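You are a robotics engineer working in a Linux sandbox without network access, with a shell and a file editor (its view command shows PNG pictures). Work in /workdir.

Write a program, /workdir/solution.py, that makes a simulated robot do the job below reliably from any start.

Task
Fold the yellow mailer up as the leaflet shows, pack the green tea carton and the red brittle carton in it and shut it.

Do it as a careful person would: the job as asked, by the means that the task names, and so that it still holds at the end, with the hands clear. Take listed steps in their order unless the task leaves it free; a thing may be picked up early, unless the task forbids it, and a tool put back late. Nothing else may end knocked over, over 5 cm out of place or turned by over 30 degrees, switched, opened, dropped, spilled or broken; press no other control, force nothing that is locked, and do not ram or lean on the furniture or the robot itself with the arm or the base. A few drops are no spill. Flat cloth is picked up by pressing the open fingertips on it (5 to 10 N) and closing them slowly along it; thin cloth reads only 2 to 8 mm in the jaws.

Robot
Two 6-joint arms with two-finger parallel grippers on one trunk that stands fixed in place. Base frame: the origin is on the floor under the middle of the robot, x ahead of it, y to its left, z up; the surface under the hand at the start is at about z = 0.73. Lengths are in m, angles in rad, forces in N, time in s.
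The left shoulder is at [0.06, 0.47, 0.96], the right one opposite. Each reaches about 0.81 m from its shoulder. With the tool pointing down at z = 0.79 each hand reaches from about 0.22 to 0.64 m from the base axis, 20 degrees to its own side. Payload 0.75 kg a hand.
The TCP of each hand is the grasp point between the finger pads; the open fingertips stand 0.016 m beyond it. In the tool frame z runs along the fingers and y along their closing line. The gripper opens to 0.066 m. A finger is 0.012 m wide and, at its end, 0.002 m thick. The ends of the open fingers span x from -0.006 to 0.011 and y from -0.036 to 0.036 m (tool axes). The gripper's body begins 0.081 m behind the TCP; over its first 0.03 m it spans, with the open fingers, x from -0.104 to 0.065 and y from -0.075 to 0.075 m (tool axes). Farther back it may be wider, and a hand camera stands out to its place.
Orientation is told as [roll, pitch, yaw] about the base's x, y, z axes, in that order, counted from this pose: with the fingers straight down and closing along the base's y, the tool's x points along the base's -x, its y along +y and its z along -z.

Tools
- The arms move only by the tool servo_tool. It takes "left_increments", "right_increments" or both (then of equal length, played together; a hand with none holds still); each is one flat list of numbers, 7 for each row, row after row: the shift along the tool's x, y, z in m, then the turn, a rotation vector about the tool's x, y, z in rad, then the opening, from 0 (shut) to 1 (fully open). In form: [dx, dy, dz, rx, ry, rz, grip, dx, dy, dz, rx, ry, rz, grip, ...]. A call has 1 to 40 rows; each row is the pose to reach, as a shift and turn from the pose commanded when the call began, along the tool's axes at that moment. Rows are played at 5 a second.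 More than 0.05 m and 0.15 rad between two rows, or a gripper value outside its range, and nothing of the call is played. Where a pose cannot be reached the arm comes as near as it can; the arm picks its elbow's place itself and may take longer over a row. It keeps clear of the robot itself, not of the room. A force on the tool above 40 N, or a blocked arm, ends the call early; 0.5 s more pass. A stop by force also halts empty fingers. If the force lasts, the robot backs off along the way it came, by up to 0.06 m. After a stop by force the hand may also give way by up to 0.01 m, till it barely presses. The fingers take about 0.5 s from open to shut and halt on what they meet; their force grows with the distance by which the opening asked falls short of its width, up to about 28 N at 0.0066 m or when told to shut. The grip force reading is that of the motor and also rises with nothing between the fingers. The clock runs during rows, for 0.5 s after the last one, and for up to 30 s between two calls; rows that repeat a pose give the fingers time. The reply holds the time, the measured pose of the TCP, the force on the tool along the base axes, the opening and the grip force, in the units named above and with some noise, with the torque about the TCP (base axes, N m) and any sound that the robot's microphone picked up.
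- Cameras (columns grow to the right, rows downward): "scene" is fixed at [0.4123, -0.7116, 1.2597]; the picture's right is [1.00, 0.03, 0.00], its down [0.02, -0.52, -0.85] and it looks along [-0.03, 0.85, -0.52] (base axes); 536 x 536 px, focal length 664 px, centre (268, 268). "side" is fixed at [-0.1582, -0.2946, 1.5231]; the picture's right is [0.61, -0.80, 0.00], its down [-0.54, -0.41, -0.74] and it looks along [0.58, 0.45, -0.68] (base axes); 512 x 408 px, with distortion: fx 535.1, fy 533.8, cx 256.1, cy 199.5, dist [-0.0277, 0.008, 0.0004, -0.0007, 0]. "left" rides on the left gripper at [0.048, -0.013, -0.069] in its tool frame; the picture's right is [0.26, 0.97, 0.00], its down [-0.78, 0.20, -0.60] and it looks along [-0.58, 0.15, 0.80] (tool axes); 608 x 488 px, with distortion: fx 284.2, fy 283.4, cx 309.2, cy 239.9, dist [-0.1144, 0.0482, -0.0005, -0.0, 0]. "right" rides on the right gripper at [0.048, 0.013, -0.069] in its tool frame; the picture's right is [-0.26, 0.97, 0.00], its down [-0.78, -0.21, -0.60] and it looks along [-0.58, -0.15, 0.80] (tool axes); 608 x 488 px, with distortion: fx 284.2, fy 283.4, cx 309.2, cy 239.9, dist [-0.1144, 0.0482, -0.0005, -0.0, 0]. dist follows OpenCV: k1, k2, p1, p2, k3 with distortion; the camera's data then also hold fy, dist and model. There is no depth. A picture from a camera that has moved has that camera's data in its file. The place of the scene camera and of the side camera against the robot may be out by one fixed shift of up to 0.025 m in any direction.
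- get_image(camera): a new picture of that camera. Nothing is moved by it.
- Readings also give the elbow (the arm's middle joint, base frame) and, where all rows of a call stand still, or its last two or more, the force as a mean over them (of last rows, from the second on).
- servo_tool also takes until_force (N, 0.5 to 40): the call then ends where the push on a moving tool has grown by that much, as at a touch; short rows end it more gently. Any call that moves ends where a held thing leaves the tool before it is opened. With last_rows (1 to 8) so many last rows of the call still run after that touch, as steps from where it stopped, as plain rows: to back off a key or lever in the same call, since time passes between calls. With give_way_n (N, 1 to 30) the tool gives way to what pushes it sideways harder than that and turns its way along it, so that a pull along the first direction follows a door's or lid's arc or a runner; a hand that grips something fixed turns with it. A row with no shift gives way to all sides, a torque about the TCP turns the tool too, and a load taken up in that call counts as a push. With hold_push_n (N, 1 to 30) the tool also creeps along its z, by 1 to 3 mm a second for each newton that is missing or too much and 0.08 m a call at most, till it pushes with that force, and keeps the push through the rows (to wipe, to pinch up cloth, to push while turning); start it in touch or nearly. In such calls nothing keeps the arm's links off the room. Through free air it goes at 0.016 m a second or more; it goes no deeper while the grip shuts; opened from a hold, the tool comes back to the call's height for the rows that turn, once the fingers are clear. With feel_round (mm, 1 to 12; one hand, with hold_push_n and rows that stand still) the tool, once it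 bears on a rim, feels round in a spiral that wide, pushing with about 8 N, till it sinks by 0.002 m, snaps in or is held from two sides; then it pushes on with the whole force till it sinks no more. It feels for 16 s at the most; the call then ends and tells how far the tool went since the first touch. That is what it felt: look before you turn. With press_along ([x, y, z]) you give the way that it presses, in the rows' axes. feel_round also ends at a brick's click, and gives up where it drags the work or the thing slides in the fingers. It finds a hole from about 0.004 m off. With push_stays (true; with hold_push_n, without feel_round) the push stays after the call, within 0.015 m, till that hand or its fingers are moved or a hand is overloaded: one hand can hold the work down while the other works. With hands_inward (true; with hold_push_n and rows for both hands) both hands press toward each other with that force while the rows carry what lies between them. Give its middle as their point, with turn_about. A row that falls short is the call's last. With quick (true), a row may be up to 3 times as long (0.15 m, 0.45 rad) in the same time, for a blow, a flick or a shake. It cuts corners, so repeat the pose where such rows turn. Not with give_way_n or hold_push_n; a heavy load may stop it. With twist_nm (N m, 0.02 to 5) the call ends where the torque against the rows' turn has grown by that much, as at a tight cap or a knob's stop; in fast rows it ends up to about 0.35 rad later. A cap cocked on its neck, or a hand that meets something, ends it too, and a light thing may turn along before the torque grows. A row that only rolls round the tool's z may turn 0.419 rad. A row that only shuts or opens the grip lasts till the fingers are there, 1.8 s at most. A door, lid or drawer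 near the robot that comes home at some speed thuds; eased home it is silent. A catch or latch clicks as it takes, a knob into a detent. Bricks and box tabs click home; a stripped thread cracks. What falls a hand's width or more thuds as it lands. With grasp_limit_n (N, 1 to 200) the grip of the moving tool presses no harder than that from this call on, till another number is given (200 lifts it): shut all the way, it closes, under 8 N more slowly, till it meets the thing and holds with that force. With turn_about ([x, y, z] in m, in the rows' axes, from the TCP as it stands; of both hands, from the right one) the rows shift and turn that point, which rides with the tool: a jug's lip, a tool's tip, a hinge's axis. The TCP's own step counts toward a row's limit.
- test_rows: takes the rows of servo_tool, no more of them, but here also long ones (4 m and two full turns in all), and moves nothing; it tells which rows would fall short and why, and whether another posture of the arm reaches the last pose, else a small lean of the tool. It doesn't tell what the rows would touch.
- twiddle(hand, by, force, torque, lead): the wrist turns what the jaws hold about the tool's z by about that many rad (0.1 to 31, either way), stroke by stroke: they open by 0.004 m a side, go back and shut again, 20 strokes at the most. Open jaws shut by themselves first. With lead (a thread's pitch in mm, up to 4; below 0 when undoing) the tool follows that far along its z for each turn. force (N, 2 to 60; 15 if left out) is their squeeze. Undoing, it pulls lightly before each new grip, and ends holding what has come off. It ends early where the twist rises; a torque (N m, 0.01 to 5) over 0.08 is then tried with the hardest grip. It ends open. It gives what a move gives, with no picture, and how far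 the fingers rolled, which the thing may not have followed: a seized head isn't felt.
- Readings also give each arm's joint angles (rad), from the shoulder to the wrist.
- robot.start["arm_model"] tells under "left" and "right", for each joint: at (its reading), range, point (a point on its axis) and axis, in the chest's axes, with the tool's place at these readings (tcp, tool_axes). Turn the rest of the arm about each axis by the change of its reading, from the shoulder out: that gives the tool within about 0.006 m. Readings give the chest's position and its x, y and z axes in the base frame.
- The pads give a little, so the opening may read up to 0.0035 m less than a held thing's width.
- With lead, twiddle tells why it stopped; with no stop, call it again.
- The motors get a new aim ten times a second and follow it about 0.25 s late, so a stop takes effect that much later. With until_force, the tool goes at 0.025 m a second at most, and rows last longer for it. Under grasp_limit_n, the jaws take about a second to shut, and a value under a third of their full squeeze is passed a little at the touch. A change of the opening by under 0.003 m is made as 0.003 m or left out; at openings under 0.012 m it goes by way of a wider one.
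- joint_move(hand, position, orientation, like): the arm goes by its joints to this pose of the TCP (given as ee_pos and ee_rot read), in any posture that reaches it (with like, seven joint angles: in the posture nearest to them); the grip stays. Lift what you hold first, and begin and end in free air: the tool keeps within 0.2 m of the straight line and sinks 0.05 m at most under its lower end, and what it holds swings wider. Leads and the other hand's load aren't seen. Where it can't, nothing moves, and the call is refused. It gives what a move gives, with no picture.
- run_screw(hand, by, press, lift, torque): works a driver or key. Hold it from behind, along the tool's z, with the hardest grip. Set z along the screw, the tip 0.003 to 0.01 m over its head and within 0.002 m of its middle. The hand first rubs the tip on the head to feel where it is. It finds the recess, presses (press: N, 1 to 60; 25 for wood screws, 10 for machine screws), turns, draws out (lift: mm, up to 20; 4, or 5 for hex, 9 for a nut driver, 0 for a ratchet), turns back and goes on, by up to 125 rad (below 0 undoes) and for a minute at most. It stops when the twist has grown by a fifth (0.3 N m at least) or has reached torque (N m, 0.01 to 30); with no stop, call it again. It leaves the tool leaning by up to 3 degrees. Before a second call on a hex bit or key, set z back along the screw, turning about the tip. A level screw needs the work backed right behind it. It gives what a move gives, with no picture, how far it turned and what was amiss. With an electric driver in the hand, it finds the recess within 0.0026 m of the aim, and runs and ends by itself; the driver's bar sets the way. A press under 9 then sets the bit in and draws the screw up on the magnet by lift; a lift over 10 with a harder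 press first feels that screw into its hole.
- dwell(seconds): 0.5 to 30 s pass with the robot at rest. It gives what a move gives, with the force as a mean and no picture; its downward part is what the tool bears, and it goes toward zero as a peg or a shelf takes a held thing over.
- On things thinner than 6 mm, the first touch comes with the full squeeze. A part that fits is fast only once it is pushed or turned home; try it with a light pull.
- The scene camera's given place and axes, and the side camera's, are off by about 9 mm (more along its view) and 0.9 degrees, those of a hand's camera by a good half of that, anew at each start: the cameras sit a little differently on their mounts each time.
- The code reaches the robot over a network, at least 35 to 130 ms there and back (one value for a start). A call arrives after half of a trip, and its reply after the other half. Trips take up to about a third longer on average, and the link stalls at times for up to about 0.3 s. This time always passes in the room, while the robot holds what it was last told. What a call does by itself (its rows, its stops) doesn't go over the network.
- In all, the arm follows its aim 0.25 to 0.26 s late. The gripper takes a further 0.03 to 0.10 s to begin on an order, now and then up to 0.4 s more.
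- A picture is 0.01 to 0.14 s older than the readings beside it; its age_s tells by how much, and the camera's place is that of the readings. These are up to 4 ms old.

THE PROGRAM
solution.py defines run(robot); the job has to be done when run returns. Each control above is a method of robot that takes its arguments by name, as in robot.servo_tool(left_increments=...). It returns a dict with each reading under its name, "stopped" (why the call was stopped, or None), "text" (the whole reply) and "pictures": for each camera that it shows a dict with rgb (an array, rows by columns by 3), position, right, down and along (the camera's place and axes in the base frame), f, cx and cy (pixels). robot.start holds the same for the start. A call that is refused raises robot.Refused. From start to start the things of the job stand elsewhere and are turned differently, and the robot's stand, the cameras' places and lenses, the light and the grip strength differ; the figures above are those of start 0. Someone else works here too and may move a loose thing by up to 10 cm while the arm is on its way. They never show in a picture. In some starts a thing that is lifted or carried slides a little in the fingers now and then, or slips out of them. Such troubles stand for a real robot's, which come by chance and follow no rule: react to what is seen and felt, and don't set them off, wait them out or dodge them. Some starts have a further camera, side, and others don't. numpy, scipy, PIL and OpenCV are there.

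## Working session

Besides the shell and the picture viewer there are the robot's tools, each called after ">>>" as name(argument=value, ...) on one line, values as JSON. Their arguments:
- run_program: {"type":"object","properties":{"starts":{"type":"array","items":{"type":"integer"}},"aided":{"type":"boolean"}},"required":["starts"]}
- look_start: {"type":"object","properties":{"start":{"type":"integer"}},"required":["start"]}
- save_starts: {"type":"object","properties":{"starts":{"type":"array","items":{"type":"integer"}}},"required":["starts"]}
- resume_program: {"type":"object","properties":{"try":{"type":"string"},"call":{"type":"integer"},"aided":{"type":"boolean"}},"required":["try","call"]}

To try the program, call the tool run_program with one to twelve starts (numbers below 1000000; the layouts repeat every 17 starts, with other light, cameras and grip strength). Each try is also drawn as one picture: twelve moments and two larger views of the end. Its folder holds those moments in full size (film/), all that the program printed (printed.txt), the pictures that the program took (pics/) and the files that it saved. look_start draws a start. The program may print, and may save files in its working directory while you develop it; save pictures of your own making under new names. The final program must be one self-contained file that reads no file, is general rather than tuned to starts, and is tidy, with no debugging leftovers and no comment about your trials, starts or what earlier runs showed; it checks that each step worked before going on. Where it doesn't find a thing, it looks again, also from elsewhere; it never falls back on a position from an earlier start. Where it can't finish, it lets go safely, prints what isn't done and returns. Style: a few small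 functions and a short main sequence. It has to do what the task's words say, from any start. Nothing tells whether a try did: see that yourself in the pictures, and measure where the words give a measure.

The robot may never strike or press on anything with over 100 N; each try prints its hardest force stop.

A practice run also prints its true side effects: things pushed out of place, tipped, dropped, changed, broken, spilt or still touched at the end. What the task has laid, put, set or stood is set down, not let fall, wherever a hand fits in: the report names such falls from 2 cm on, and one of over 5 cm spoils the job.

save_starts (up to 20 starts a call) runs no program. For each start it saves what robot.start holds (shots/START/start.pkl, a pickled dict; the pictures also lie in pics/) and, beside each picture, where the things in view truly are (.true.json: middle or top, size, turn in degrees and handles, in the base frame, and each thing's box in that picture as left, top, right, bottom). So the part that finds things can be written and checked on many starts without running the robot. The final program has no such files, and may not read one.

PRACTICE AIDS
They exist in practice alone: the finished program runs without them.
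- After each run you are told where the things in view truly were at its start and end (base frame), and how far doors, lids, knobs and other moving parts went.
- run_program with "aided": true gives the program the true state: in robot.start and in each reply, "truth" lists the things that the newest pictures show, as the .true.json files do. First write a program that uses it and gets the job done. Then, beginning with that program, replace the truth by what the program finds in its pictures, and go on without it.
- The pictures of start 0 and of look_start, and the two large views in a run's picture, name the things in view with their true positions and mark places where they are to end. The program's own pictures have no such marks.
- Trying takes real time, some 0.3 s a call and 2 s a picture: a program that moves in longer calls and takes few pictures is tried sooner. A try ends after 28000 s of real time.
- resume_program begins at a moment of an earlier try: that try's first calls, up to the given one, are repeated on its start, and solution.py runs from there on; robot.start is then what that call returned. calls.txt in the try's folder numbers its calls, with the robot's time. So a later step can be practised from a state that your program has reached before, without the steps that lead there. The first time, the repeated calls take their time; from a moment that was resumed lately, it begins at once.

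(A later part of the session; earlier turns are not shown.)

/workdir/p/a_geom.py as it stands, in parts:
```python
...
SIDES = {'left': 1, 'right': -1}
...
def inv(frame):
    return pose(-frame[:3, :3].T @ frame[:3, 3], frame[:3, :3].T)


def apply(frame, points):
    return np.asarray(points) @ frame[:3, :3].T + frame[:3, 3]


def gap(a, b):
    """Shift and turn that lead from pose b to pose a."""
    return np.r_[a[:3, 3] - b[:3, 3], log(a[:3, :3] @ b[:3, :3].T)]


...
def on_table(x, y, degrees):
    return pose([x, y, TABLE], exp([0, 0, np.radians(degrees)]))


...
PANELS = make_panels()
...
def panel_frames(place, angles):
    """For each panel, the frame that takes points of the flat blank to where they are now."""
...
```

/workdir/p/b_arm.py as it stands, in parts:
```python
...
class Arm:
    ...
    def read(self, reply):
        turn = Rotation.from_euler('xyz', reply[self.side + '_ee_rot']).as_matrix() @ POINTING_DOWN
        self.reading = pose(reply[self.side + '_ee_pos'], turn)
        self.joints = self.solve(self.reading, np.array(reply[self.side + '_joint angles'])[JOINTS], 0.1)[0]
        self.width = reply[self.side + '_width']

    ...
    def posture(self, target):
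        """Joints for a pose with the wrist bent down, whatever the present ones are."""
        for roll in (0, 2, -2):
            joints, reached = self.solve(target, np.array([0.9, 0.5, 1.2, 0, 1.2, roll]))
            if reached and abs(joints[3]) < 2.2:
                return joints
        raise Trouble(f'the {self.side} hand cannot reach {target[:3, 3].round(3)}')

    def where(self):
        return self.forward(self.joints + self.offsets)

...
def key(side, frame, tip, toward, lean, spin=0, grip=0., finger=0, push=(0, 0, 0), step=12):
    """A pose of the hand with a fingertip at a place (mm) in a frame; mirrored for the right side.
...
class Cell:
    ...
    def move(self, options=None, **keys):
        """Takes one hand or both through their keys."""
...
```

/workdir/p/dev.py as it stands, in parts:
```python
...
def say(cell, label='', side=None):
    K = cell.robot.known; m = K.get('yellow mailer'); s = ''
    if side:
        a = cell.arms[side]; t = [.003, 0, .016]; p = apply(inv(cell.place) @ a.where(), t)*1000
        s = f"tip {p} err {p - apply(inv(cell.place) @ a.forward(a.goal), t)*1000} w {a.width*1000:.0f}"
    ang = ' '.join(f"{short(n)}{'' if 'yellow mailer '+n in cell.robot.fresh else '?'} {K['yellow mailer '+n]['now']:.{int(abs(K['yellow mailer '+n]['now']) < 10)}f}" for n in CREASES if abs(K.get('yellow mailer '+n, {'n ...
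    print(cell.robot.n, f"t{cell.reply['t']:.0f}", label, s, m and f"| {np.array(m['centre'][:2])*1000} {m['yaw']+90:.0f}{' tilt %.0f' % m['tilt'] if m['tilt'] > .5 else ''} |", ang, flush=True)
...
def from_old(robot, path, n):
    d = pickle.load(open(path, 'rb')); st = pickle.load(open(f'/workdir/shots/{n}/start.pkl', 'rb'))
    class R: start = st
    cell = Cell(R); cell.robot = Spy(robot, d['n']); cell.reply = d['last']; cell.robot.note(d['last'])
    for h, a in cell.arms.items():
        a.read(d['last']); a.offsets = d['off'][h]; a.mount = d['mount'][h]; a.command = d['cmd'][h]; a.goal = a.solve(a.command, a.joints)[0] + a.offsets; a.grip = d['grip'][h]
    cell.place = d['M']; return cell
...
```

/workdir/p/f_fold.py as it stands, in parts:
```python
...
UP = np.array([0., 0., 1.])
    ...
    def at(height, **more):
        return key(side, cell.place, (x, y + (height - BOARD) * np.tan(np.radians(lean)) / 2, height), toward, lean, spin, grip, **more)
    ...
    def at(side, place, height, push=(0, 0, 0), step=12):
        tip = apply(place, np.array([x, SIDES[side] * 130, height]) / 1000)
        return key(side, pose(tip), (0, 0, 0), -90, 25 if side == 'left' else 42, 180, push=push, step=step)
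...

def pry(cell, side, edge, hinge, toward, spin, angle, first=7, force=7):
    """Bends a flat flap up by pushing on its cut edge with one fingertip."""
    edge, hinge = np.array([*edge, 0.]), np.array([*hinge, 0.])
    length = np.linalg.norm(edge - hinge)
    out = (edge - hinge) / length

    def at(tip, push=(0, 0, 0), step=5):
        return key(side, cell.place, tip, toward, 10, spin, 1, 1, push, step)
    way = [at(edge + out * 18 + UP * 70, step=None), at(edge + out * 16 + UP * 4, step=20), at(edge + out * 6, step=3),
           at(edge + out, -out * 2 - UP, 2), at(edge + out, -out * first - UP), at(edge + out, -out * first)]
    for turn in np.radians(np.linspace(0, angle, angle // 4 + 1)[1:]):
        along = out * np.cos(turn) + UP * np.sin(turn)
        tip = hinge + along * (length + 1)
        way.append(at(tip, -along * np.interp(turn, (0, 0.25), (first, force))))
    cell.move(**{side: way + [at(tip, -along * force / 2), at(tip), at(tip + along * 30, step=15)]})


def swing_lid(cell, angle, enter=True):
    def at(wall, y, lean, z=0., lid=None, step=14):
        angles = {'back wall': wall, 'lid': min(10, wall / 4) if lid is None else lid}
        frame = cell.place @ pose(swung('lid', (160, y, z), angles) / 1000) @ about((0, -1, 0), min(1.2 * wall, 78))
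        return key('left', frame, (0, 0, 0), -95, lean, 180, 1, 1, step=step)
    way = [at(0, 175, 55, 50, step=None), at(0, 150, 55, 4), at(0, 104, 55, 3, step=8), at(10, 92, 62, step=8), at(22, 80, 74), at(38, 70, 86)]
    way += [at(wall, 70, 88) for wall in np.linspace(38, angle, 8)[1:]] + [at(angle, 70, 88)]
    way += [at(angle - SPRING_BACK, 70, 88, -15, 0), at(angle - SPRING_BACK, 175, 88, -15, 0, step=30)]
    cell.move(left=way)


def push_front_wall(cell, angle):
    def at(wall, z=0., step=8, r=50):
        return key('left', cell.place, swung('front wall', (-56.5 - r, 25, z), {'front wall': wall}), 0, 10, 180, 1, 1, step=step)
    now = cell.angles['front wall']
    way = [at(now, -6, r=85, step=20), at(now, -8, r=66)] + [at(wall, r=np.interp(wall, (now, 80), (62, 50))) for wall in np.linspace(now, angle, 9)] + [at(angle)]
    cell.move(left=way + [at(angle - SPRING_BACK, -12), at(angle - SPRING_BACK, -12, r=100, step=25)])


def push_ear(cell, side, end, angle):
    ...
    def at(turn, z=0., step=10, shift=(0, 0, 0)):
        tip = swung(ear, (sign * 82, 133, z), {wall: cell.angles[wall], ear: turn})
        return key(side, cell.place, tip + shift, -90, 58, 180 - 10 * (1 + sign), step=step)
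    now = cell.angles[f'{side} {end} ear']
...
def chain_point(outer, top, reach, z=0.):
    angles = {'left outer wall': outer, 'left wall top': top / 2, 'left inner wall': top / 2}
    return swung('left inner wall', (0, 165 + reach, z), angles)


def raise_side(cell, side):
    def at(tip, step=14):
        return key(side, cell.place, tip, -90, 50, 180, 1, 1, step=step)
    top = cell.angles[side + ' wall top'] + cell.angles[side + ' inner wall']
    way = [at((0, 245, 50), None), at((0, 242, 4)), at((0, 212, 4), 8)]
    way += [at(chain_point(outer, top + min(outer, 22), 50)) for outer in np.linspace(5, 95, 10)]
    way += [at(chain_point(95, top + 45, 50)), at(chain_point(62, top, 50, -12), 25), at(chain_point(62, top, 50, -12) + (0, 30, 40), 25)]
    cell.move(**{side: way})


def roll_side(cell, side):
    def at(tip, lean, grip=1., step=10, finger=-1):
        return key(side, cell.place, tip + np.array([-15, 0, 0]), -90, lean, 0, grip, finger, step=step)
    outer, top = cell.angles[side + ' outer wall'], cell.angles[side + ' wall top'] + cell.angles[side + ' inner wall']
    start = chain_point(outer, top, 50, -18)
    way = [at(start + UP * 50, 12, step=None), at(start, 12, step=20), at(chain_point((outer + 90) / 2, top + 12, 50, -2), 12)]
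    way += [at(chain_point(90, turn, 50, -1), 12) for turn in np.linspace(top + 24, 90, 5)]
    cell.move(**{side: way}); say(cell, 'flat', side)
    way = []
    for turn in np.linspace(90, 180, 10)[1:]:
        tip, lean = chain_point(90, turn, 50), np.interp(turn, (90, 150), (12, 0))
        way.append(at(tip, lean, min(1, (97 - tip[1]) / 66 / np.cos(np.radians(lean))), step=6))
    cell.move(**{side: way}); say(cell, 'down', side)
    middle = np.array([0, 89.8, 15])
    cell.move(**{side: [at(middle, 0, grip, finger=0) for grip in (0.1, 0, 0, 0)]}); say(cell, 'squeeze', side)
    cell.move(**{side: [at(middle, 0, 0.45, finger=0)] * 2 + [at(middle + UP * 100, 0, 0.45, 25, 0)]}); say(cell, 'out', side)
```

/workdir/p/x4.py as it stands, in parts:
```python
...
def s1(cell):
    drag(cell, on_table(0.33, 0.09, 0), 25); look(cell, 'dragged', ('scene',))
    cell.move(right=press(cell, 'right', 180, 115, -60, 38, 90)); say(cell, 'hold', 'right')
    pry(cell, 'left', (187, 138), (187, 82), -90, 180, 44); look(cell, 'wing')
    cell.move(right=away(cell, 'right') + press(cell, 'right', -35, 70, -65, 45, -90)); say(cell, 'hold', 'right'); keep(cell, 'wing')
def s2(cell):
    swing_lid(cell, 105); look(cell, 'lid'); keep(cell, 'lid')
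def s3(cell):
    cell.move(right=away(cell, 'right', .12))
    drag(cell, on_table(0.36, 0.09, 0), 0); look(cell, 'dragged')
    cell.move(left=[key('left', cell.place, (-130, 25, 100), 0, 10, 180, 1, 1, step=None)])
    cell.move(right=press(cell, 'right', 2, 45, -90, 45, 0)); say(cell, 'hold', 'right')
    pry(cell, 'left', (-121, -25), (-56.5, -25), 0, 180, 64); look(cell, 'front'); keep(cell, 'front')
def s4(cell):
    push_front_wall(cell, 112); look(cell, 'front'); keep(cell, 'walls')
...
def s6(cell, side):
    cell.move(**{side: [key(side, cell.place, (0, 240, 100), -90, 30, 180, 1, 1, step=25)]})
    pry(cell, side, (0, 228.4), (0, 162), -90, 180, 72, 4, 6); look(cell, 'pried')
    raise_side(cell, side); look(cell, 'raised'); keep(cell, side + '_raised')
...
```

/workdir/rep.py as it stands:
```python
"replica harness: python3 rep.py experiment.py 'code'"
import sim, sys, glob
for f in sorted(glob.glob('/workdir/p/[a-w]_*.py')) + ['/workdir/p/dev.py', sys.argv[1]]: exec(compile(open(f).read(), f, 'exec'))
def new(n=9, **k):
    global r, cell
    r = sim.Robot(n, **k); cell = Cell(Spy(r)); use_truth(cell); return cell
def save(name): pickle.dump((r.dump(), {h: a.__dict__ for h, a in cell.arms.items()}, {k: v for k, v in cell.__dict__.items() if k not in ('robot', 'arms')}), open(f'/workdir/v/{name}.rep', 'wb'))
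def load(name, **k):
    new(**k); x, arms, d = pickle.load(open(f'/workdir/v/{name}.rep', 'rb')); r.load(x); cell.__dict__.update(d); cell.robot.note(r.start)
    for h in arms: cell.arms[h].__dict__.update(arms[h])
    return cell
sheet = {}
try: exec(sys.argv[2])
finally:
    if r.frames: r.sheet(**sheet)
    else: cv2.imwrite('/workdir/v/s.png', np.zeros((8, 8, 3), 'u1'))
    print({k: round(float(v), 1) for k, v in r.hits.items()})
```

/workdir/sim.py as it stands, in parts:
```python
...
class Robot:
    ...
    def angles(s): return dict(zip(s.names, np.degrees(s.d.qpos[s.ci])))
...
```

```bash
cd /workdir && cat > clear.py <<'E'
import itertools
from scipy.spatial import ConvexHull
def surf(V, d=6):
    V = np.array(V, float); P = []
    for f in ConvexHull(V).simplices:
        a, b, c = V[f]; n = int(max(np.linalg.norm(b-a), np.linalg.norm(c-a))/d)+1
        P += [a+(b-a)*i/n+(c-a)*j/n for i in range(n+1) for j in range(n+1-i)]
    return np.unique(np.round(np.array(P)/3)*3, axis=0)
box = lambda x0, x1, y0, y1, h0, h1: surf([(x, y, 16-h) for x in (x0, x1) for y in (y0, y1) for h in (h0, h1)])
FP = surf(sim.FINGER, 4); FP = FP[FP[:, 2] < 4]
PARTS = {s: dict(rail=box(-28, 28, -75, 75, 97, 115), motor=box(-35, 15, -20, 20, 115, 200), block=box(-112, -35, -22, 22, 113, 155), cam=box(28, 65, y-12, y+12, 85, 110)) for s, y in (('left', -13), ('right', 13))}
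EQ = {n: ConvexHull(np.array(PANELS[n].outline, float)).equations for n in PANELS}
def clearance(side, k, states):
    a = cell.arms[side]
    try: q = a.posture(k.pose)
    except Trouble: return -99, 'reach', None
    parts = dict(PARTS[side], finger=np.r_[FP+[0, k.grip*33, 0], (FP+[0, k.grip*33, 0])*[1, -1, 1]]); best = (99, '')
    for p, P in parts.items():
        W = apply(k.pose, P/1000)
        if p != 'finger': best = min(best, ((W[:, 2].min()-.733)*1000, p+'/table'))
        best = min(best, (np.maximum(W[:, 0]-.16, W[:, 2]-.833).min()*1000, p+'/shelf'))
        for st in states:
            for n, F in panel_frames(cell.place, st).items():
                if F[2, 2] > .999 and abs(F[2, 3]-.73) < .001: continue
                L = apply(inv(F), W)*1000; e = np.maximum((L[:, :2] @ EQ[n][:, :2].T + EQ[n][:, 2]).max(1), 0)
                best = min(best, (np.hypot(e, np.maximum(abs(L[:, 2]-1.3)-1.3, 0)).min(), p+'/'+n))
    return best[0], best[1], np.degrees(q)
def search(side, xs, ys, tow, leans, spins, states, n=12, z=2.6, grip=0):
    R = []
    for p in itertools.product(xs, ys, tow, leans, spins):
        c, w, q = clearance(side, key(side, cell.place, (p[0], p[1], z), *p[2:], grip), states)
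        if q is not None and abs(q[4]) > 18 and abs(q[5]) < 168 and q[2] > 22: R.append((c, p, w, q))
    for x in sorted(R, key=lambda x: -x[0])[:n]: print('%.0f' % x[0], *x[1:])
E
time python3 rep.py clear.py "
new(place=(.36,.09,0))
print('B'); search('right', (-5,5,15), (45,60,75), (-100,-90,-80), (20,30,40,48), (-120,-90,-60,-30,0,30,60,90,150,180), [{'back wall':92,'front wall':116}])
print('A'); search('right', (-45,-35), (60,80), (-70,-50,-30), (25,35,45), (-150,-120,-90,-60,-30,0,30,60,90,135,180), [{'back wall':b,'lid':10} for b in (100,116)])
"
```

```text
B
10 (15, 75, -80, 48, -90) cam/table [  48.9   46.9   96.8  106.9   23.7 -130.5]
9 (15, 75, -80, 48, 180) cam/right front ear [ 48.4  47.3  96.8 107.   24.1 -40.9]
7 (15, 75, -80, 40, 180) rail/right lid wing [49.8 46.4 92.5 75.2 19.6 -8.5]
7 (5, 75, -90, 48, 180) finger/right front ear [ 46.5  48.5  93.8  91.9  30.8 -34.6]
6 (5, 75, -100, 48, 180) rail/right lid wing [ 44.3  51.1  87.5  78.2  38.9 -29.5]
6 (15, 75, -80, 48, 0) finger/right front ear [ 49.1  46.9  97.6 109.   23.8 137.5]
6 (15, 75, -80, 30, 0) finger/right front ear [  52.3   46.6   86.1   34.6   24.1 -146.7]
6 (15, 75, -90, 48, -90) rail/right lid wing [  46.    48.9   92.1   89.3   31.  -122.1]
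6 (5, 75, -90, 48, -90) rail/right lid wing [  47.    48.1   94.1   92.    30.5 -124.4]
6 (15, 75, -90, 48, 180) rail/right lid wing [ 45.6  49.3  91.8  89.2  31.4 -32.4]
5 (15, 60, -90, 48, 180) block/right lid wing [ 46.9  50.6  88.7  87.1  30.6 -28.8]
5 (5, 60, -90, 48, 180) finger/front wall [ 47.8  49.8  90.7  89.7  30.  -31. ]
A
18 (-45, 80, -30, 45, -120) block/right lid wing [ 72.7  44.1 101.2 -92.9  28.7 156.5]
15 (-45, 60, -30, 45, 180) rail/table [  73.5   46.3   96.6  -87.9   29.1 -148.6]
15 (-45, 80, -30, 45, 180) rail/table [  72.7   44.2  101.7  -94.1   28.7 -142.3]
14 (-45, 60, -30, 45, -30) rail/table [ 73.9  46.6  95.3 -85.9  29.5  59.5]
14 (-45, 80, -30, 45, -30) rail/table [ 73.2  44.5 100.5 -92.   29.   65.8]
13 (-35, 60, -30, 45, -30) rail/lid [ 72.7  47.   94.5 -85.9  28.8  58.5]
13 (-35, 80, -30, 45, -30) rail/right lid wing [ 71.9  44.8  99.7 -92.2  28.2  64.9]
13 (-45, 60, -30, 45, -60) cam/table [ 73.8  46.5  95.4 -85.9  29.4  89.4]
13 (-45, 80, -30, 45, -60) cam/table [ 73.   44.4 100.6 -92.   28.9  95.7]
12 (-35, 80, -30, 45, -120) block/right lid wing [ 71.4  44.5 100.4 -93.2  27.9 155.5]
11 (-45, 60, -30, 45, 135) block/table [  73.7   46.4   96.7  -88.2   29.3 -103. ]
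11 (-45, 80, -30, 45, 135) block/table [ 73.   44.4 101.8 -94.3  28.9 -96.7]
{}
real	0m16.642s
user	0m16.772s
sys	0m0.069s
```

```bash
cd /workdir && sed -i "s/press(cell, 'right', 2, 45, -90, 45, 0)/press(cell, 'right', 10, 73, -85, 45, 180)/; s/(-121, -25), (-56.5, -25)/(-121, -66), (-56.5, -66)/; s/(0, 228.4), (0, 162)/(8, 228.4), (8, 162)/" p/x4.py && sed -i 's/180 - 10 \* (1 + sign)/180 + 10 * (1 + sign)/' p/f_fold.py && cat >> p/x4.py <<'E'
def run(robot):
    cell = from_old(robot, '/workdir/runs/006_start9/cal.state', 9); s1(cell); s2(cell); s3(cell); s4(cell)
E
python3 rep.py p/x4.py "
new(); sheet.update(views=[(-170, 25), (90, 10)], span=.3, centre=(.0, 0, .09), n=250)
s1(cell); s2(cell); save('lid'); s3(cell); s4(cell); save('walls'); s5(cell, 'left'); save('ears'); s6(cell, 'left'); save('raised'); r.film(1); s7(cell, 'left'); save('left')"; ./mkp p/x4.py
```

```text
3 t9 dragged  | [333.   90.3] 2 | 
4 t15 hold tip [ 181.1 -114.8    5.2] err [1.1 0.2 2.6] w -2 | [333.4  90.6] 2 | 
8 t22 wing  | [333.5  90.5] 2 | LLW 19
10 t31 hold tip [-33.8 -68.8   6.6] err [1.2 1.2 4. ] w -2 | [334.   92.6] 2 | LLW 19
15 t43 lid  | [335.3  92.2] 1 | BW 84 lid 0.6 LLW 19
21 t55 dragged  | [358.8  89.9] 0 | BW 84 lid 0.6 LLW 19
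23 t62 hold tip [ 10.1 -73.6   3.2] err [ 0.1 -0.6  0.6] w -2 | [359.1  90.3] 0 | BW 84 lid 0.6 LLW 19
27 t69 front  | [359.7  90.7] 0 | FW 29 BW 84 lid 0.6 LLW 19
31 t77 front  | [360.1  90.9] 0 | FW 86 BW 84 lid 0.6 LLW 19
33 t88 front tip [-18.6 183.6  89.5] err [ 0.  -0.1 -0.1] w -2 | [360.1  90.7] 0 | FW 86 BW 84 lid 0.6 LFE 94 LLW 19
34 t95 back tip [ 19.8 183.6  90.9] err [ 0.  -0.1 -0.1] w -2 | [359.9  90.4] 0 | FW 86 BW 84 lid 0.5 LFE 94 LBE 94 LLW 19
37 t95 ears  | [359.9  90.4] 0 | FW 86 BW 84 lid 0.5 LFE 94 LBE 94 LLW 19
42 t105 pried  | [360.1  89.5] 0 | FW 86 BW 84 lid 0.5 LFE 94 LBE 94 LWT 0.7 LIW 28 LLW 19
47 t116 raised  | [359.8  88.8] 0 | FW 86 BW 83 LFE 94 LBE 94 LOW 27 LWT 0.8 LIW 29 LLW 19
{'left outer wall/left finger1': 7.5, 'left outer wall/left finger-1': 9.2, 'right outer wall/right finger1': 8.1, 'right outer wall/right finger-1': 3.5, 'right lid wing/right finger1': 13.4, 'right lid wing/right finger-1': 13.4, 'left lid wing/left finger1': 6.8, 'table/left finger1': 2.9, 'base/right finger1': 17.8, 'base/right finger-1': 15.8, 'lid/left finger1': 2.0, 'front wall/left finger1': 9.7, 'right rail/left finger-1': 5.4, 'left front ear/left finger-1': 2.6, 'left front ear/left finger1': 0.8, 'left back ear/left finger-1': 1.5, 'left back ear/left finger1': 1.4, 'left inner wall/left finger1': 5.1}
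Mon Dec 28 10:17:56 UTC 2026Traceback (most recent call last):
  File "/workdir/rep.py", line 13, in <module>
    try: exec(sys.argv[2])
         ~~~~^^^^^^^^^^^^^
  File "<string>", line 3, in <module>
  File "p/x4.py", line 29, in s7
    roll_side(cell, side); look(cell, 'rolled'); keep(cell, side + '_done')
    ~~~~~~~~~^^^^^^^^^^^^
  File "/workdir/p/f_fold.py", line 116, in roll_side
    cell.move(**{side: way}); say(cell, 'flat', side)
    ~~~~~~~~~^^^^^^^^^^^^^^^
  File "/workdir/p/b_arm.py", line 154, in move
    routes = {side: self.arms[side].route(way) for side, way in keys.items()}
                    ~~~~~~~~~~~~~~~~~~~~~^^^^^
  File "/workdir/p/b_arm.py", line 97, in route
    raise Trouble(f'the {self.side} hand cannot reach {key.pose[:3, 3].round(3)}')
Trouble: the left hand cannot reach [0.3 0.3 0.8]
```

```bash
cd /workdir && python3 rep.py p/x4.py "
load('ears'); sheet.update(views=[(180, 3)], span=.2, centre=(.0, 0.14, .07), n=300); side='left'
cell.move(**{side: [key(side, cell.place, (0, 240, 100), -90, 30, 180, 1, 1, step=25)]})
pry(cell, side, (8, 228.4), (8, 162), -90, 180, 72, 4, 6); look(cell, 'pried'); r.film(.7)
raise_side(cell, side); look(cell, 'raised')"
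```

```text
5 t105 pried  | [360.1  89.5] 0 | FW 86 BW 84 lid 0.5 LFE 94 LBE 94 LWT 0.7 LIW 28 LLW 19
10 t116 raised  | [359.8  88.8] 0 | FW 86 BW 83 LFE 94 LBE 94 LOW 27 LWT 0.8 LIW 29 LLW 19
{'base/right finger1': 17.0, 'base/right finger-1': 15.0, 'table/left finger1': 2.3, 'left inner wall/left finger1': 5.1}
```

View /workdir/v/s.png

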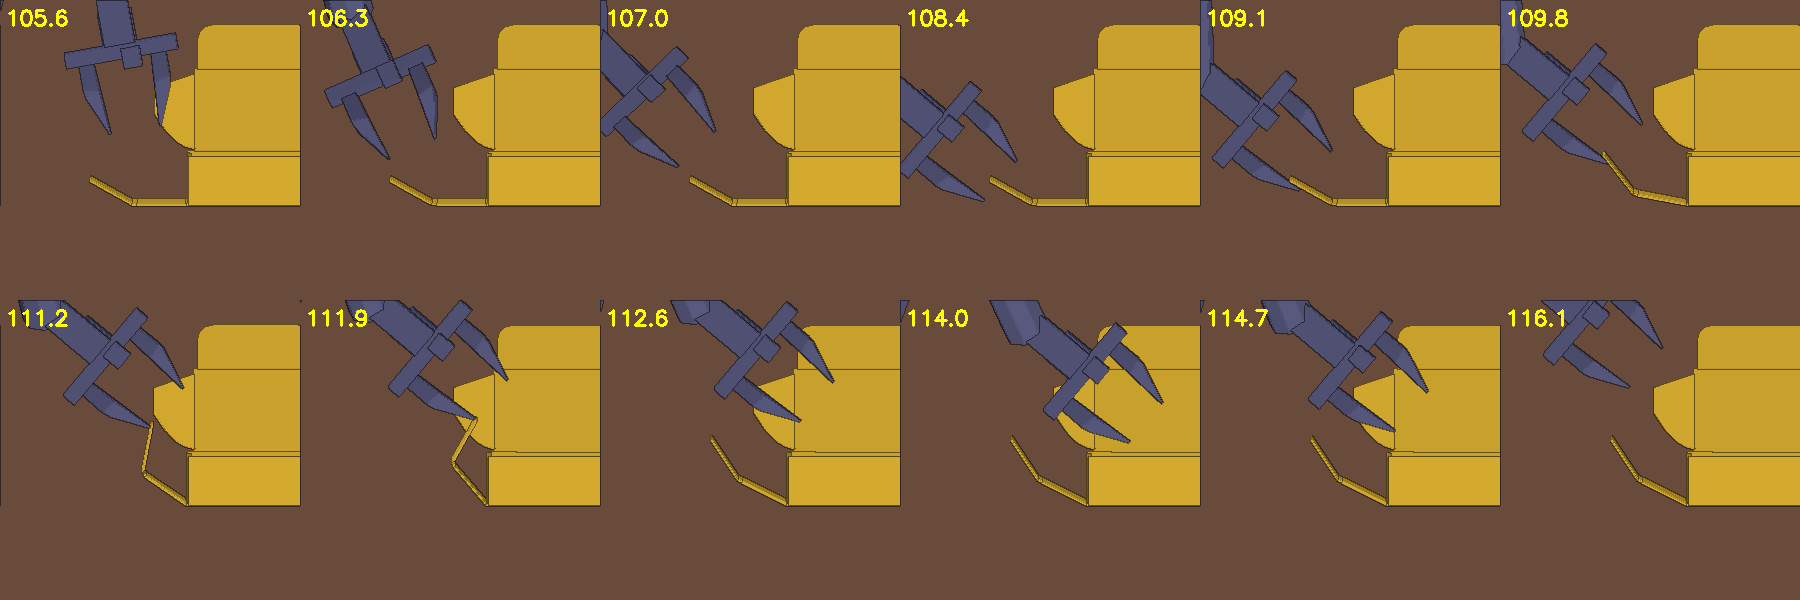

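```bash
cd /workdir && python3 - <<'E'
s=open('p/f_fold.py').read()
a=s.index("    way = [at((0, 245, 50), None)"); b=s.index("def roll_side")
s=s[:a]+'''    way = [at((0, 245, 50), None), at((0, 242, 4)), at((0, 200, 4), 10)]
    way += [at(chain_point(outer, top + 8, 22)) for outer in np.linspace(0, 98, 11)]
    rest = chain_point(62, top, 22, -12)
    cell.move(**{side: way + [at(rest, 25), at(rest + (0, 50, 50), 25)]})


'''+s[b:]
s=s.replace("first=7, force=7)","first=7, force=7, aside=(0, 0, 0))").replace("-along * np.interp(turn, (0, 0.25), (first, force))","(np.cos(turn) * np.array(aside) - along) * np.interp(turn, (0, 0.25), (first, force))").replace("at(edge + out, -out * first - UP), at(edge + out, -out * first)]","at(edge + out, (aside - out) * first - UP), at(edge + out, (aside - out) * first)]")
open('p/f_fold.py','w').write(s)
s=open('p/x4.py').read()
s=s.replace("(-121, -66), (-56.5, -66), 0, 180, 64)","(-121, -35), (-56.5, -35), 0, 180, 60, 6, 7, (0, -0.25, 0))")
open('p/x4.py','w').write(s)
E
python3 rep.py p/x4.py "
load('lid'); s3(cell); s4(cell); save('walls'); s5(cell, 'left'); save('ears'); s6(cell, 'left'); save('raised'); r.film(1); s7(cell, 'left'); save('left')"; ./mkp p/x4.py
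```

```text
6 t55 dragged  | [358.8  89.9] 0 | BW 84 lid 0.6 LLW 19
8 t62 hold tip [ 10.1 -73.6   3.2] err [ 0.1 -0.6  0.6] w -2 | [359.1  90.3] 0 | BW 84 lid 0.6 LLW 19
12 t69 front  | [359.5  90.6] 0 | FW 16 BW 84 lid 0.6 LLW 19
16 t77 front  | [360.4  90.9] -0 | FW 85 BW 84 lid 0.6 LLW 19
18 t88 front tip [-19.  183.6  90. ] err [ 0.  -0.1 -0.1] w -2 | [360.3  90.8] -0 | FW 85 BW 84 lid 0.6 LFE 94 LLW 19
19 t95 back tip [ 19.8 183.6  90.9] err [ 0.  -0.1 -0.1] w -2 | [360.2  90.5] -0 | FW 85 BW 84 lid 0.6 LFE 94 LBE 94 LLW 19
22 t95 ears  | [360.2  90.5] -0 | FW 85 BW 84 lid 0.6 LFE 94 LBE 94 LLW 19
27 t105 pried  | [360.4  89.6] -0 | FW 85 BW 84 lid 0.6 LFE 94 LBE 94 LWT 0.7 LIW 28 LLW 19
32 t115 raised  | [360.1  88.9] -0 | FW 85 BW 83 LFE 94 LBE 94 LOW 53 LWT 11 LIW 29 LLW 19
34 t125 flat tip [-14.4  66.9  74.9] err [ 0.6 -4.3  8.5] w 66 | [359.5  88.1] 0 | FW 85 BW 83 LFE 94 LBE 97 LOW 78 LWT 89 LIW 16 LLW 19
35 t129 down tip [-9.6 63.9 35.5] err [  5.4 -27.7  19.1] w 10 | [360.4  88.9] -1 | FW 87 BW 90 LFE 90 LBE 90 LOW 91 LWT 115 LIW 38 LLW 19
36 t130 squeeze tip [-10.4  68.4  29.5] err [  4.6 -21.4  14.5] w -2 | [360.3  89.2] -1 | FW 87 BW 90 LFE 90 LBE 90 LOW 90 LWT 112 LIW 42 LLW 19
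37 t132 out tip [-17.5  87.3 114.9] err [-2.5 -2.5 -0.1] w 30 | [357.2  96.9] -2 | FW 85 BW 87 LFE 89 LBE 90 LOW 85 LWT 90 LIW 33 LLW 19
40 t132 rolled  | [357.2  96.9] -2 | FW 85 BW 87 LFE 89 LBE 90 LOW 85 LWT 90 LIW 33 LLW 19
{'base/right finger1': 17.8, 'base/right finger-1': 15.8, 'right outer wall/right finger1': 6.2, 'left outer wall/left finger1': 6.1, 'left outer wall/left finger-1': 7.7, 'right outer wall/right finger-1': 3.2, 'table/left finger1': 3.0, 'front wall/left finger1': 9.7, 'left front ear/left finger-1': 1.6, 'left front ear/left finger1': 0.8, 'left back ear/left finger-1': 0.9, 'left back ear/left finger1': 1.4, 'left inner wall/left finger1': 5.1, 'left inner wall/left finger-1': 20.4, 'left wall top/left finger-1': 27.3}
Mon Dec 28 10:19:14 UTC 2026
```

>>> resume_program(try="006_start9", call=16, aided=true)

```text
start 9: the program ran to its end; ended at 82 s after 31 calls; force stops 0; side effects: gift box is still touched; picture: runs/018_start9/film.png
truly, at the start (base frame, m): yellow mailer middle [0.336, 0.109, 0.731], turned -79.0 degrees; green tea carton middle [0.443, 0.508, 0.739], turned 117.0 degrees; yellow mailer inside top [0.34, 0.11, 0.733], turned -79.0 degrees; red brittle carton middle [0.402, -0.184, 0.738], turned 43.0 degrees; yellow mailer right front ear middle [0.272, -0.02, 0.731], turned to -0.0 degrees (shut 90.0, open 0.0); yellow mailer right outer wall middle [0.361, -0.014, 0.731], turned to -0.0 degrees (shut 90.0, open 0.0); yellow mailer front wall middle [0.249, 0.093, 0.731], turned to 0.0 degrees (shut 90.0, open 0.0); yellow mailer right wall top middle [0.367, -0.049, 0.731], turned to 0.0 degrees (shut 90.0, open 0.0); yellow mailer right inner wall middle [0.374, -0.084, 0.731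], turned to 0.0 degrees (shut 90.0, open 0.0); yellow mailer right back ear middle [0.444, 0.013, 0.731], turned to 0.0 degrees (shut 90.0, open 0.0); yellow mailer back wall middle [0.424, 0.127, 0.731], turned to -0.0 degrees (shut 90.0, open 0.0); yellow mailer left front ear middle [0.228, 0.206, 0.731], turned to -0.0 degrees (shut 90.0, open 0.0); yellow mailer left inner wall middle [0.299, 0.303, 0.731], turned to 0.0 degrees (shut 90.0, open 0.0); yellow mailer left outer wall middle [0.312, 0.233, 0.731], turned to -0.0 degrees (shut 90.0, open 0.0); yellow mailer left wall top middle [0.305, 0.268, 0.731], turned to 0.0 degrees (shut 90.0, open 0.0); yellow mailer right lid wing middle [0.53, 0.039, 0.731], turned to 0.0 degrees (shut 90.0, open 0.0)
truly, at the end (base frame, m): yellow mailer middle [0.357, 0.094, 0.731], turned -91.0 degrees; green tea carton middle [0.443, 0.508, 0.739], turned 117.0 degrees; yellow mailer inside top [0.361, 0.094, 0.733], turned -91.0 degrees; red brittle carton middle [0.402, -0.184, 0.738], turned 43.0 degrees; yellow mailer right outer wall middle [0.355, -0.032, 0.732], turned to 0.0 degrees (shut 90.0, open 0.0); yellow mailer front wall middle [0.268, 0.095, 0.732], turned to 0.3 degrees (shut 90.0, open 0.0); yellow mailer right wall top middle [0.354, -0.068, 0.732], turned to 0.1 degrees (shut 90.0, open 0.0); yellow mailer right back ear middle [0.442, -0.023, 0.733], turned to 1.3 degrees (shut 90.0, open 0.0); yellow mailer right front ear middle [0.267, -0.02, 0.732], turned to 1.3 degrees (shut 90.0, open 0.0); yellow mailer right inner wall middle [0.353, -0.103, 0.732], turned to -0.0 degrees (shut 90.0, open 0.0); yellow mailer back wall middle [0.446, 0.092, 0.733], turned to 2.6 degrees (shut 90.0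, open 0.0); yellow mailer left front ear middle [0.271, 0.21, 0.732], turned to 0.0 degrees (shut 90.0, open 0.0); yellow mailer right lid wing middle [0.531, -0.015, 0.736], turned to -0.0 degrees (shut 90.0, open 0.0); yellow mailer lid middle [0.533, 0.091, 0.736], turned to -0.7 degrees (shut 90.0, open 0.0); yellow mailer left outer wall middle [0.359, 0.22, 0.732], turned to 0.0 degrees (shut 90.0, open 0.0); yellow mailer left back ear middle [0.446, 0.207, 0.733], turned to 0.0 degrees (shut 90.0, open 0.0)
truly, parts that move: yellow mailer right front ear turns from 90 (shut) to 0 (open) degrees: -0 at the start, -0 to 1.4 on the way, 1.3 at the end; yellow mailer right outer wall turns from 90 (shut) to 0 (open) degrees: -0 at the start, -0 to 0.7 on the way, 0 at the end; yellow mailer front wall turns from 90 (shut) to 0 (open) degrees: 0 at the start, 0 to 0.3 on the way, 0.3 at the end; yellow mailer right wall top turns from 90 (shut) to 0 (open) degrees: 0 at the start, 0 to 0.1 on the way, 0.1 at the end; yellow mailer right inner wall turns from 90 (shut) to 0 (open) degrees: 0 at the start, 0 to 0 on the way, -0 at the end; yellow mailer right back ear turns from 90 (shut) to 0 (open) degrees: 0 at the start, 0 to 1.4 on the way, 1.3 at the end; yellow mailer back wall turns from 90 (shut) to 0 (open) degrees: -0 at the start, -0.1 to 2.6 on the way, 2.6 at the end; yellow mailer left front ear turns from 90 (shut) to 0 (open) degrees: -0 at the start, -0 to -0 on the way, 0 at the end
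19 t26 dragged  | [330.  92.] 2 | 
20 t32 hold tip [ 179.7 -112.8    5.8] err [-0.3  2.2  3.2] w 0 | [330.  92.] 2 | 
24 t39 wing  | [330.  92.] 2 | LLW 7.8 RBE 1.4 ROW 0.7
26 t49 hold tip [-34.  -68.6   7.6] err [1.  1.4 5. ] w 0 | [330.  93.] 2 | LLW 7.8 RFE 1.4 RBE 1.4 ROW 0.6
31 t60 lid  | [339.  89.] -4 | BW 2.1 LLW 35 RFE 1.4 RBE 1.3
37 t73 dragged  | [357.  93.] -1 tilt 2 | BW 2.4 LLW? 35 RFE 1.3 RBE 1.3
39 t80 hold tip [  9.6 -72.6   3.3] err [-0.4  0.4  0.7] w 0 | [357.  94.] -1 | BW 2.6 lid -0.7 LLW? 35 RFE 1.3 RBE 1.3
TEXT 40 ["left hand out of reach, approached as far as the arm can: row 5 (row 5: the arm would meet the robot's body; short by 0.007 m and 0.0 rad)"]
43 t81 front  | [357.  94.] -1 | BW 2.6 lid -0.7 LLW? 35 RFE 1.3 RBE 1.3
TEXT 44 ["left hand out of reach, approached as far as the arm can: row 1 (row 1: the arm would meet the robot's body; short by 0.019 m and 0.0 rad)"]
47 t82 front  | [357.  94.] -1 | BW 2.6 lid -0.7 LLW? 35 RFE 1.3 RBE 1.3
```

View /workdir/runs/018_start9/film.png

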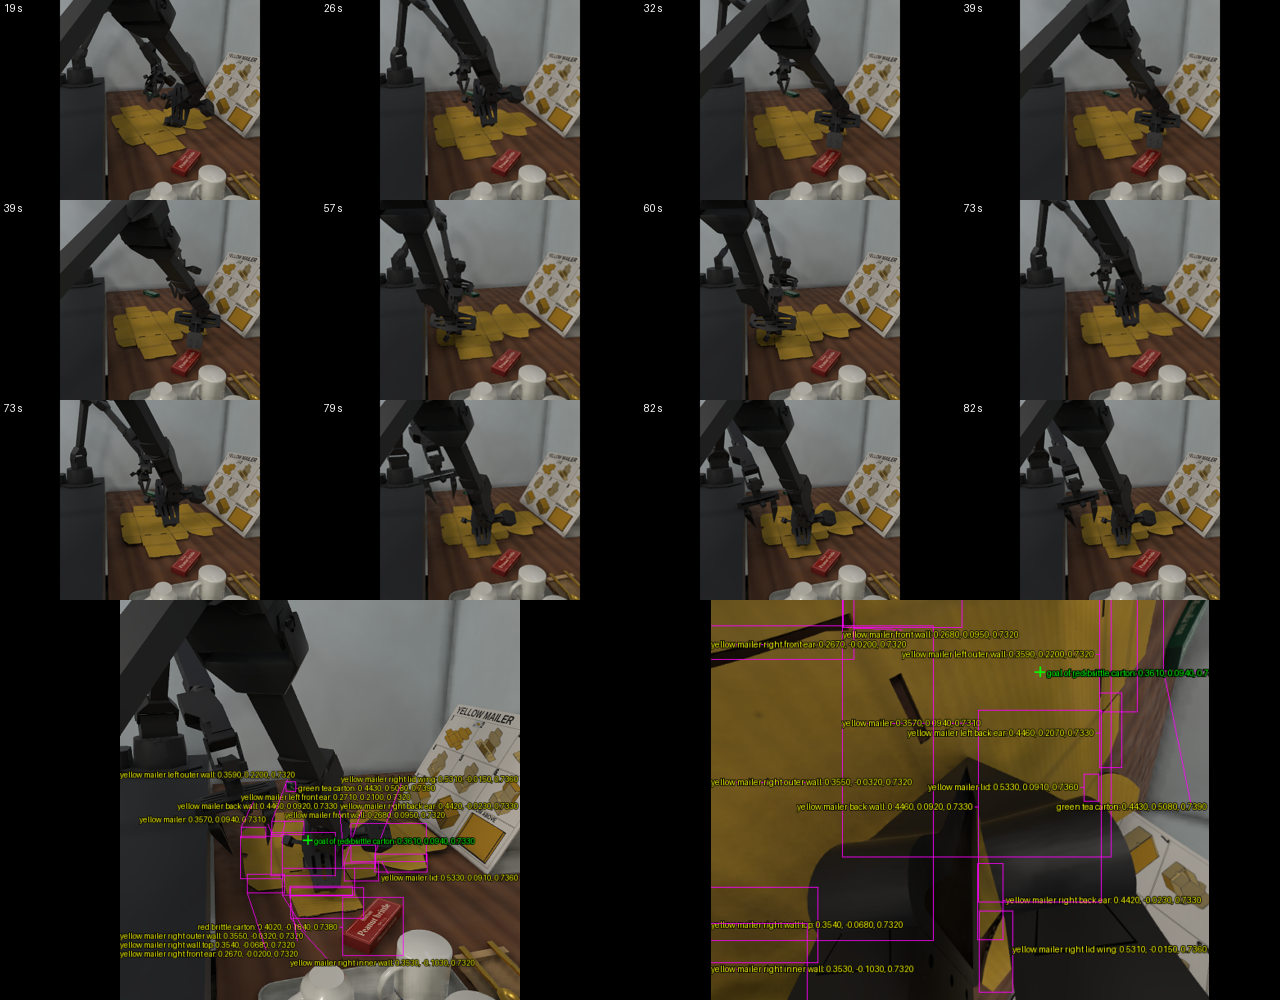

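```bash
cd /workdir && python3 - <<'E'
s=open('p/f_fold.py').read()
a=s.index("def pry"); b=s.index("def swing_lid")
s=s[:a]+'''def pry(cell, side, edge, hinge, toward, angle, first, aside=0.):
    """Bends a flat flap up by pushing on its cut edge with one fingertip, along the flap."""
    edge, hinge = np.array([*edge, 0.]), np.array([*hinge, 0.])
    length = np.linalg.norm(edge - hinge)
    out = (edge - hinge) / length
    slant = aside * np.cross(UP, out)

    def at(tip, push=(0, 0, 0), step=5, lean=4):
        return key(side, cell.place, tip, toward, lean, 180, 1, 1, push, step)

    def arc(degrees, share=1., beyond=1):
        turn = np.radians(degrees)
        along = out * np.cos(turn) + UP * np.sin(turn)
        push = (slant * np.cos(turn) - along) * np.interp(degrees, (0, 15), (first, 7)) * share
        return at(hinge + along * (length + beyond), push, 5 if beyond == 1 else 15, np.interp(degrees, (0, 50), (4, 12)))
    cell.move(**{side: [at(edge + out * 12 + UP * 70, step=None), at(edge + out * 12 + UP * 4, step=20), at(edge + out * 5, step=3),
                        at(edge + out, -out * 2 - UP, 2), at(edge + out, (slant - out) * first - UP), arc(0)]}); say(cell, 'in', side)
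    cell.move(**{side: [arc(degrees) for degrees in np.linspace(0, angle, angle // 4 + 1)[1:]]}); say(cell, 'up', side)
    lag = gap(arc(angle).pose, cell.arms[side].where())[:3] @ cell.place[:3, :3] * (1000, 1000 * SIDES[side], 1000)
    extra = np.clip(np.degrees(lag @ (UP * np.cos(np.radians(angle)) - out * np.sin(np.radians(angle))) / length), 0, 15)
    cell.move(**{side: [arc(angle + extra * part) for part in (0.4, 0.8, 1)]}); say(cell, f'extra {extra:.0f}', side)
    cell.move(**{side: [arc(angle + extra, 0.5), arc(angle + extra, 0), arc(angle + extra, 0, 30)]})


'''+s[b:]
s=s.replace("at(0, 150, 55, 4), at(0, 104, 55, 3, step=8)","at(0, 152, 55, 3), at(0, 104, 55, 2.5, step=8)")
s=s.replace("{'front wall': wall}), 0, 10, 180, 1, 1, step=step)","{'front wall': wall}), 0, np.interp(wall, (20, 80), (4, 12)), 180, 1, 1, step=step)").replace("at(now, -6, r=85, step=20), at(now, -8, r=66)","at(now, 10, r=78, step=20), at(now, -6, r=70), at(now, -8, r=64)")
open('p/f_fold.py','w').write(s)
s=open('p/x4.py').read()
s=s.replace("0, 180, 60, 6, 7, (0, -0.25, 0))","0, 60, 6, 0.25)").replace("-90, 180, 44)","-90, 44, 7)").replace("-90, 180, 72, 4, 6)","-90, 64, 4)").replace("on_table(0.36, 0.09, 0)","on_table(0.367, 0.09, 0)").replace("(-130, 25, 100), 0, 10","(-120, 25, 100), 0, 4")
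s=s.replace("s1(cell); s2(cell); s3(cell); s4(cell)","s1(cell); s2(cell); assert cell.angles['back wall'] > 60; s3(cell); assert cell.angles['front wall'] > 10; s4(cell)")
open('p/x4.py','w').write(s)
E
python3 rep.py p/x4.py "
new(); s1(cell); s2(cell); save('lid'); s3(cell); s4(cell); save('walls'); s5(cell, 'left'); save('ears'); s6(cell, 'left'); save('raised'); r.film(1); s7(cell, 'left'); save('left')"; ./mkp p/x4.py
```

```text
3 t9 dragged  | [333.   90.3] 2 | 
4 t15 hold tip [ 181.1 -114.8    5.2] err [1.1 0.2 2.6] w -2 | [333.4  90.6] 2 | 
5 t19 in tip [186.2 105.9   2.4] err [-0.8  0.3  0.1] w 66 | [333.5  90.7] 2 | 
6 t21 up tip [186.3  93.7  42.7] err [-0.7  3.5 -3.3] w 66 | [333.6  90.5] 2 | LLW 40
7 t22 extra 5 tip [186.4  90.5  46.7] err [-0.6  3.8 -3.1] w 66 | [333.6  90.5] 2 | LLW 45
11 t24 wing  | [333.6  90.5] 2 | LLW 24
13 t33 hold tip [-33.8 -68.8   6.6] err [1.2 1.2 4. ] w -2 | [334.1  92.6] 2 | LLW 24
18 t45 lid  | [338.   90.9] -1 | FW 0.5 BW 88 lid 0.9 LLW 23
24 t58 dragged  | [366.5  89.7] -0 | BW 88 lid 0.9 LLW 23
26 t64 hold tip [ 10.1 -73.6   3.2] err [ 0.1 -0.6  0.6] w -2 | [366.7  90.2] -0 | BW 88 lid 0.9 LLW 23
27 t68 in tip [-87.5 -34.6   2.5] err [1.1 0.4 0.1] w 66 | [366.8  90.2] -0 | BW 88 lid 0.9 LLW 23
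28 t71 up tip [-51.3 -30.2  59.7] err [ 5.2  4.8 -4. ] w 66 | [367.2  90.4] -0 | FW 22 BW 88 lid 0.9 LLW 23
29 t72 extra 0 tip [-51.2 -30.2  59.8] err [ 5.2  4.8 -3.9] w 66 | [367.2  90.5] -0 | FW 22 BW 88 lid 0.9 LLW 23
33 t74 front  | [367.3  90.5] -0 | FW 22 BW 88 lid 0.9 LLW 23
37 t81 front  | [369.   90.2] -0 | FW 93 BW 88 lid 0.9 LLW 23
39 t93 front tip [-15.2 183.6  84.3] err [ 0.  -0.1 -0.1] w -2 | [369.1  90.1] -1 | FW 93 BW 88 lid 0.9 LFE 93 LLW 23
40 t100 back tip [ 17.8 183.6  88.4] err [ 0.  -0.1 -0.1] w -2 | [368.9  89.8] -0 | FW 93 BW 88 lid 0.8 LFE 93 LBE 94 LLW 23
43 t100 ears  | [368.9  89.8] -0 | FW 93 BW 88 lid 0.8 LFE 93 LBE 94 LLW 23
45 t105 in tip [  7.8 195.    2.5] err [-0.2 -1.   0.1] w 66 | [368.9  89.5] -0 | FW 93 BW 87 lid 0.5 LFE 93 LBE 94 LLW 23
46 t110 up tip [  7.8 160.2  66. ] err [-0.2  1.4 -1.5] w 66 | [369.1  88.7] -1 | FW 93 BW 87 lid 0.6 LFE 93 LBE 94 LWT 16 LIW 48 LLW 23
47 t111 extra 2 tip [  7.7 158.3  66.9] err [-0.3  1.2 -1.4] w 66 | [369.2  88.6] -1 | FW 93 BW 87 lid 0.7 LFE 93 LBE 94 LWT 16 LIW 49 LLW 23
51 t112 pried  | [369.2  88.6] -1 | FW 93 BW 87 lid 0.6 LFE 93 LBE 94 LWT 0.7 LIW 27 LLW 23
56 t123 raised  | [369.2  87.9] -1 | FW 93 BW 87 LFE 93 LBE 94 LOW 63 LWT 1.2 LIW 27 LLW 108
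58 t132 flat tip [-14.3  70.9  67.3] err [ 0.7 -0.4  0.9] w 66 | [368.6  87.3] -1 | FW 93 BW 84 lid -1.8 LFE 93 LBE 94 LOW 81 LWT 45 LIW 52 LLW 111
59 t136 down tip [-13.1  87.5  20.4] err [ 1.9 -4.1  4. ] w 13 | [368.5  87.2] -1 | FW 91 BW 86 lid -1.4 LFE 91 LBE 90 LOW 89 LWT 98 LIW 77 LLW 111
   click left
60 t137 squeeze tip [-12.8  89.7  19.9] err [ 2.2 -0.1  4.9] w 8 | [368.6  87.2] -1 | FW 91 BW 85 lid -1.4 LFE 89 LBE 89 LOW 90 LWT 94 LIW 87 LLW 111
61 t139 out tip [-13.9  90.9 114.9] err [ 1.1  1.1 -0.1] w 30 | [368.4  87. ] -1 | FW 91 BW 86 lid -1.4 LFE 90 LBE 90 LOW 89 LWT 94 LIW 85 LLW 111
64 t139 rolled  | [368.4  87. ] -1 | FW 91 BW 86 lid -1.4 LFE 90 LBE 90 LOW 89 LWT 94 LIW 85 LLW 111
{'left outer wall/left finger1': 7.5, 'left outer wall/left finger-1': 27.6, 'right outer wall/right finger1': 9.0, 'right outer wall/right finger-1': 6.0, 'right lid wing/right finger1': 13.4, 'right lid wing/right finger-1': 13.4, 'table/left finger1': 3.6, 'left lid wing/left finger1': 7.0, 'base/right finger1': 18.0, 'base/right finger-1': 16.0, 'lid/left finger1': 2.5, 'right block/tuck flap': 1.9, 'front wall/left finger1': 44.7, 'left front ear/left finger-1': 1.5, 'left front ear/left finger1': 1.5, 'left back ear/left finger-1': 1.3, 'left back ear/left finger1': 1.3, 'left inner wall/left finger1': 14.0}
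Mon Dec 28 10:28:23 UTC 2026
```

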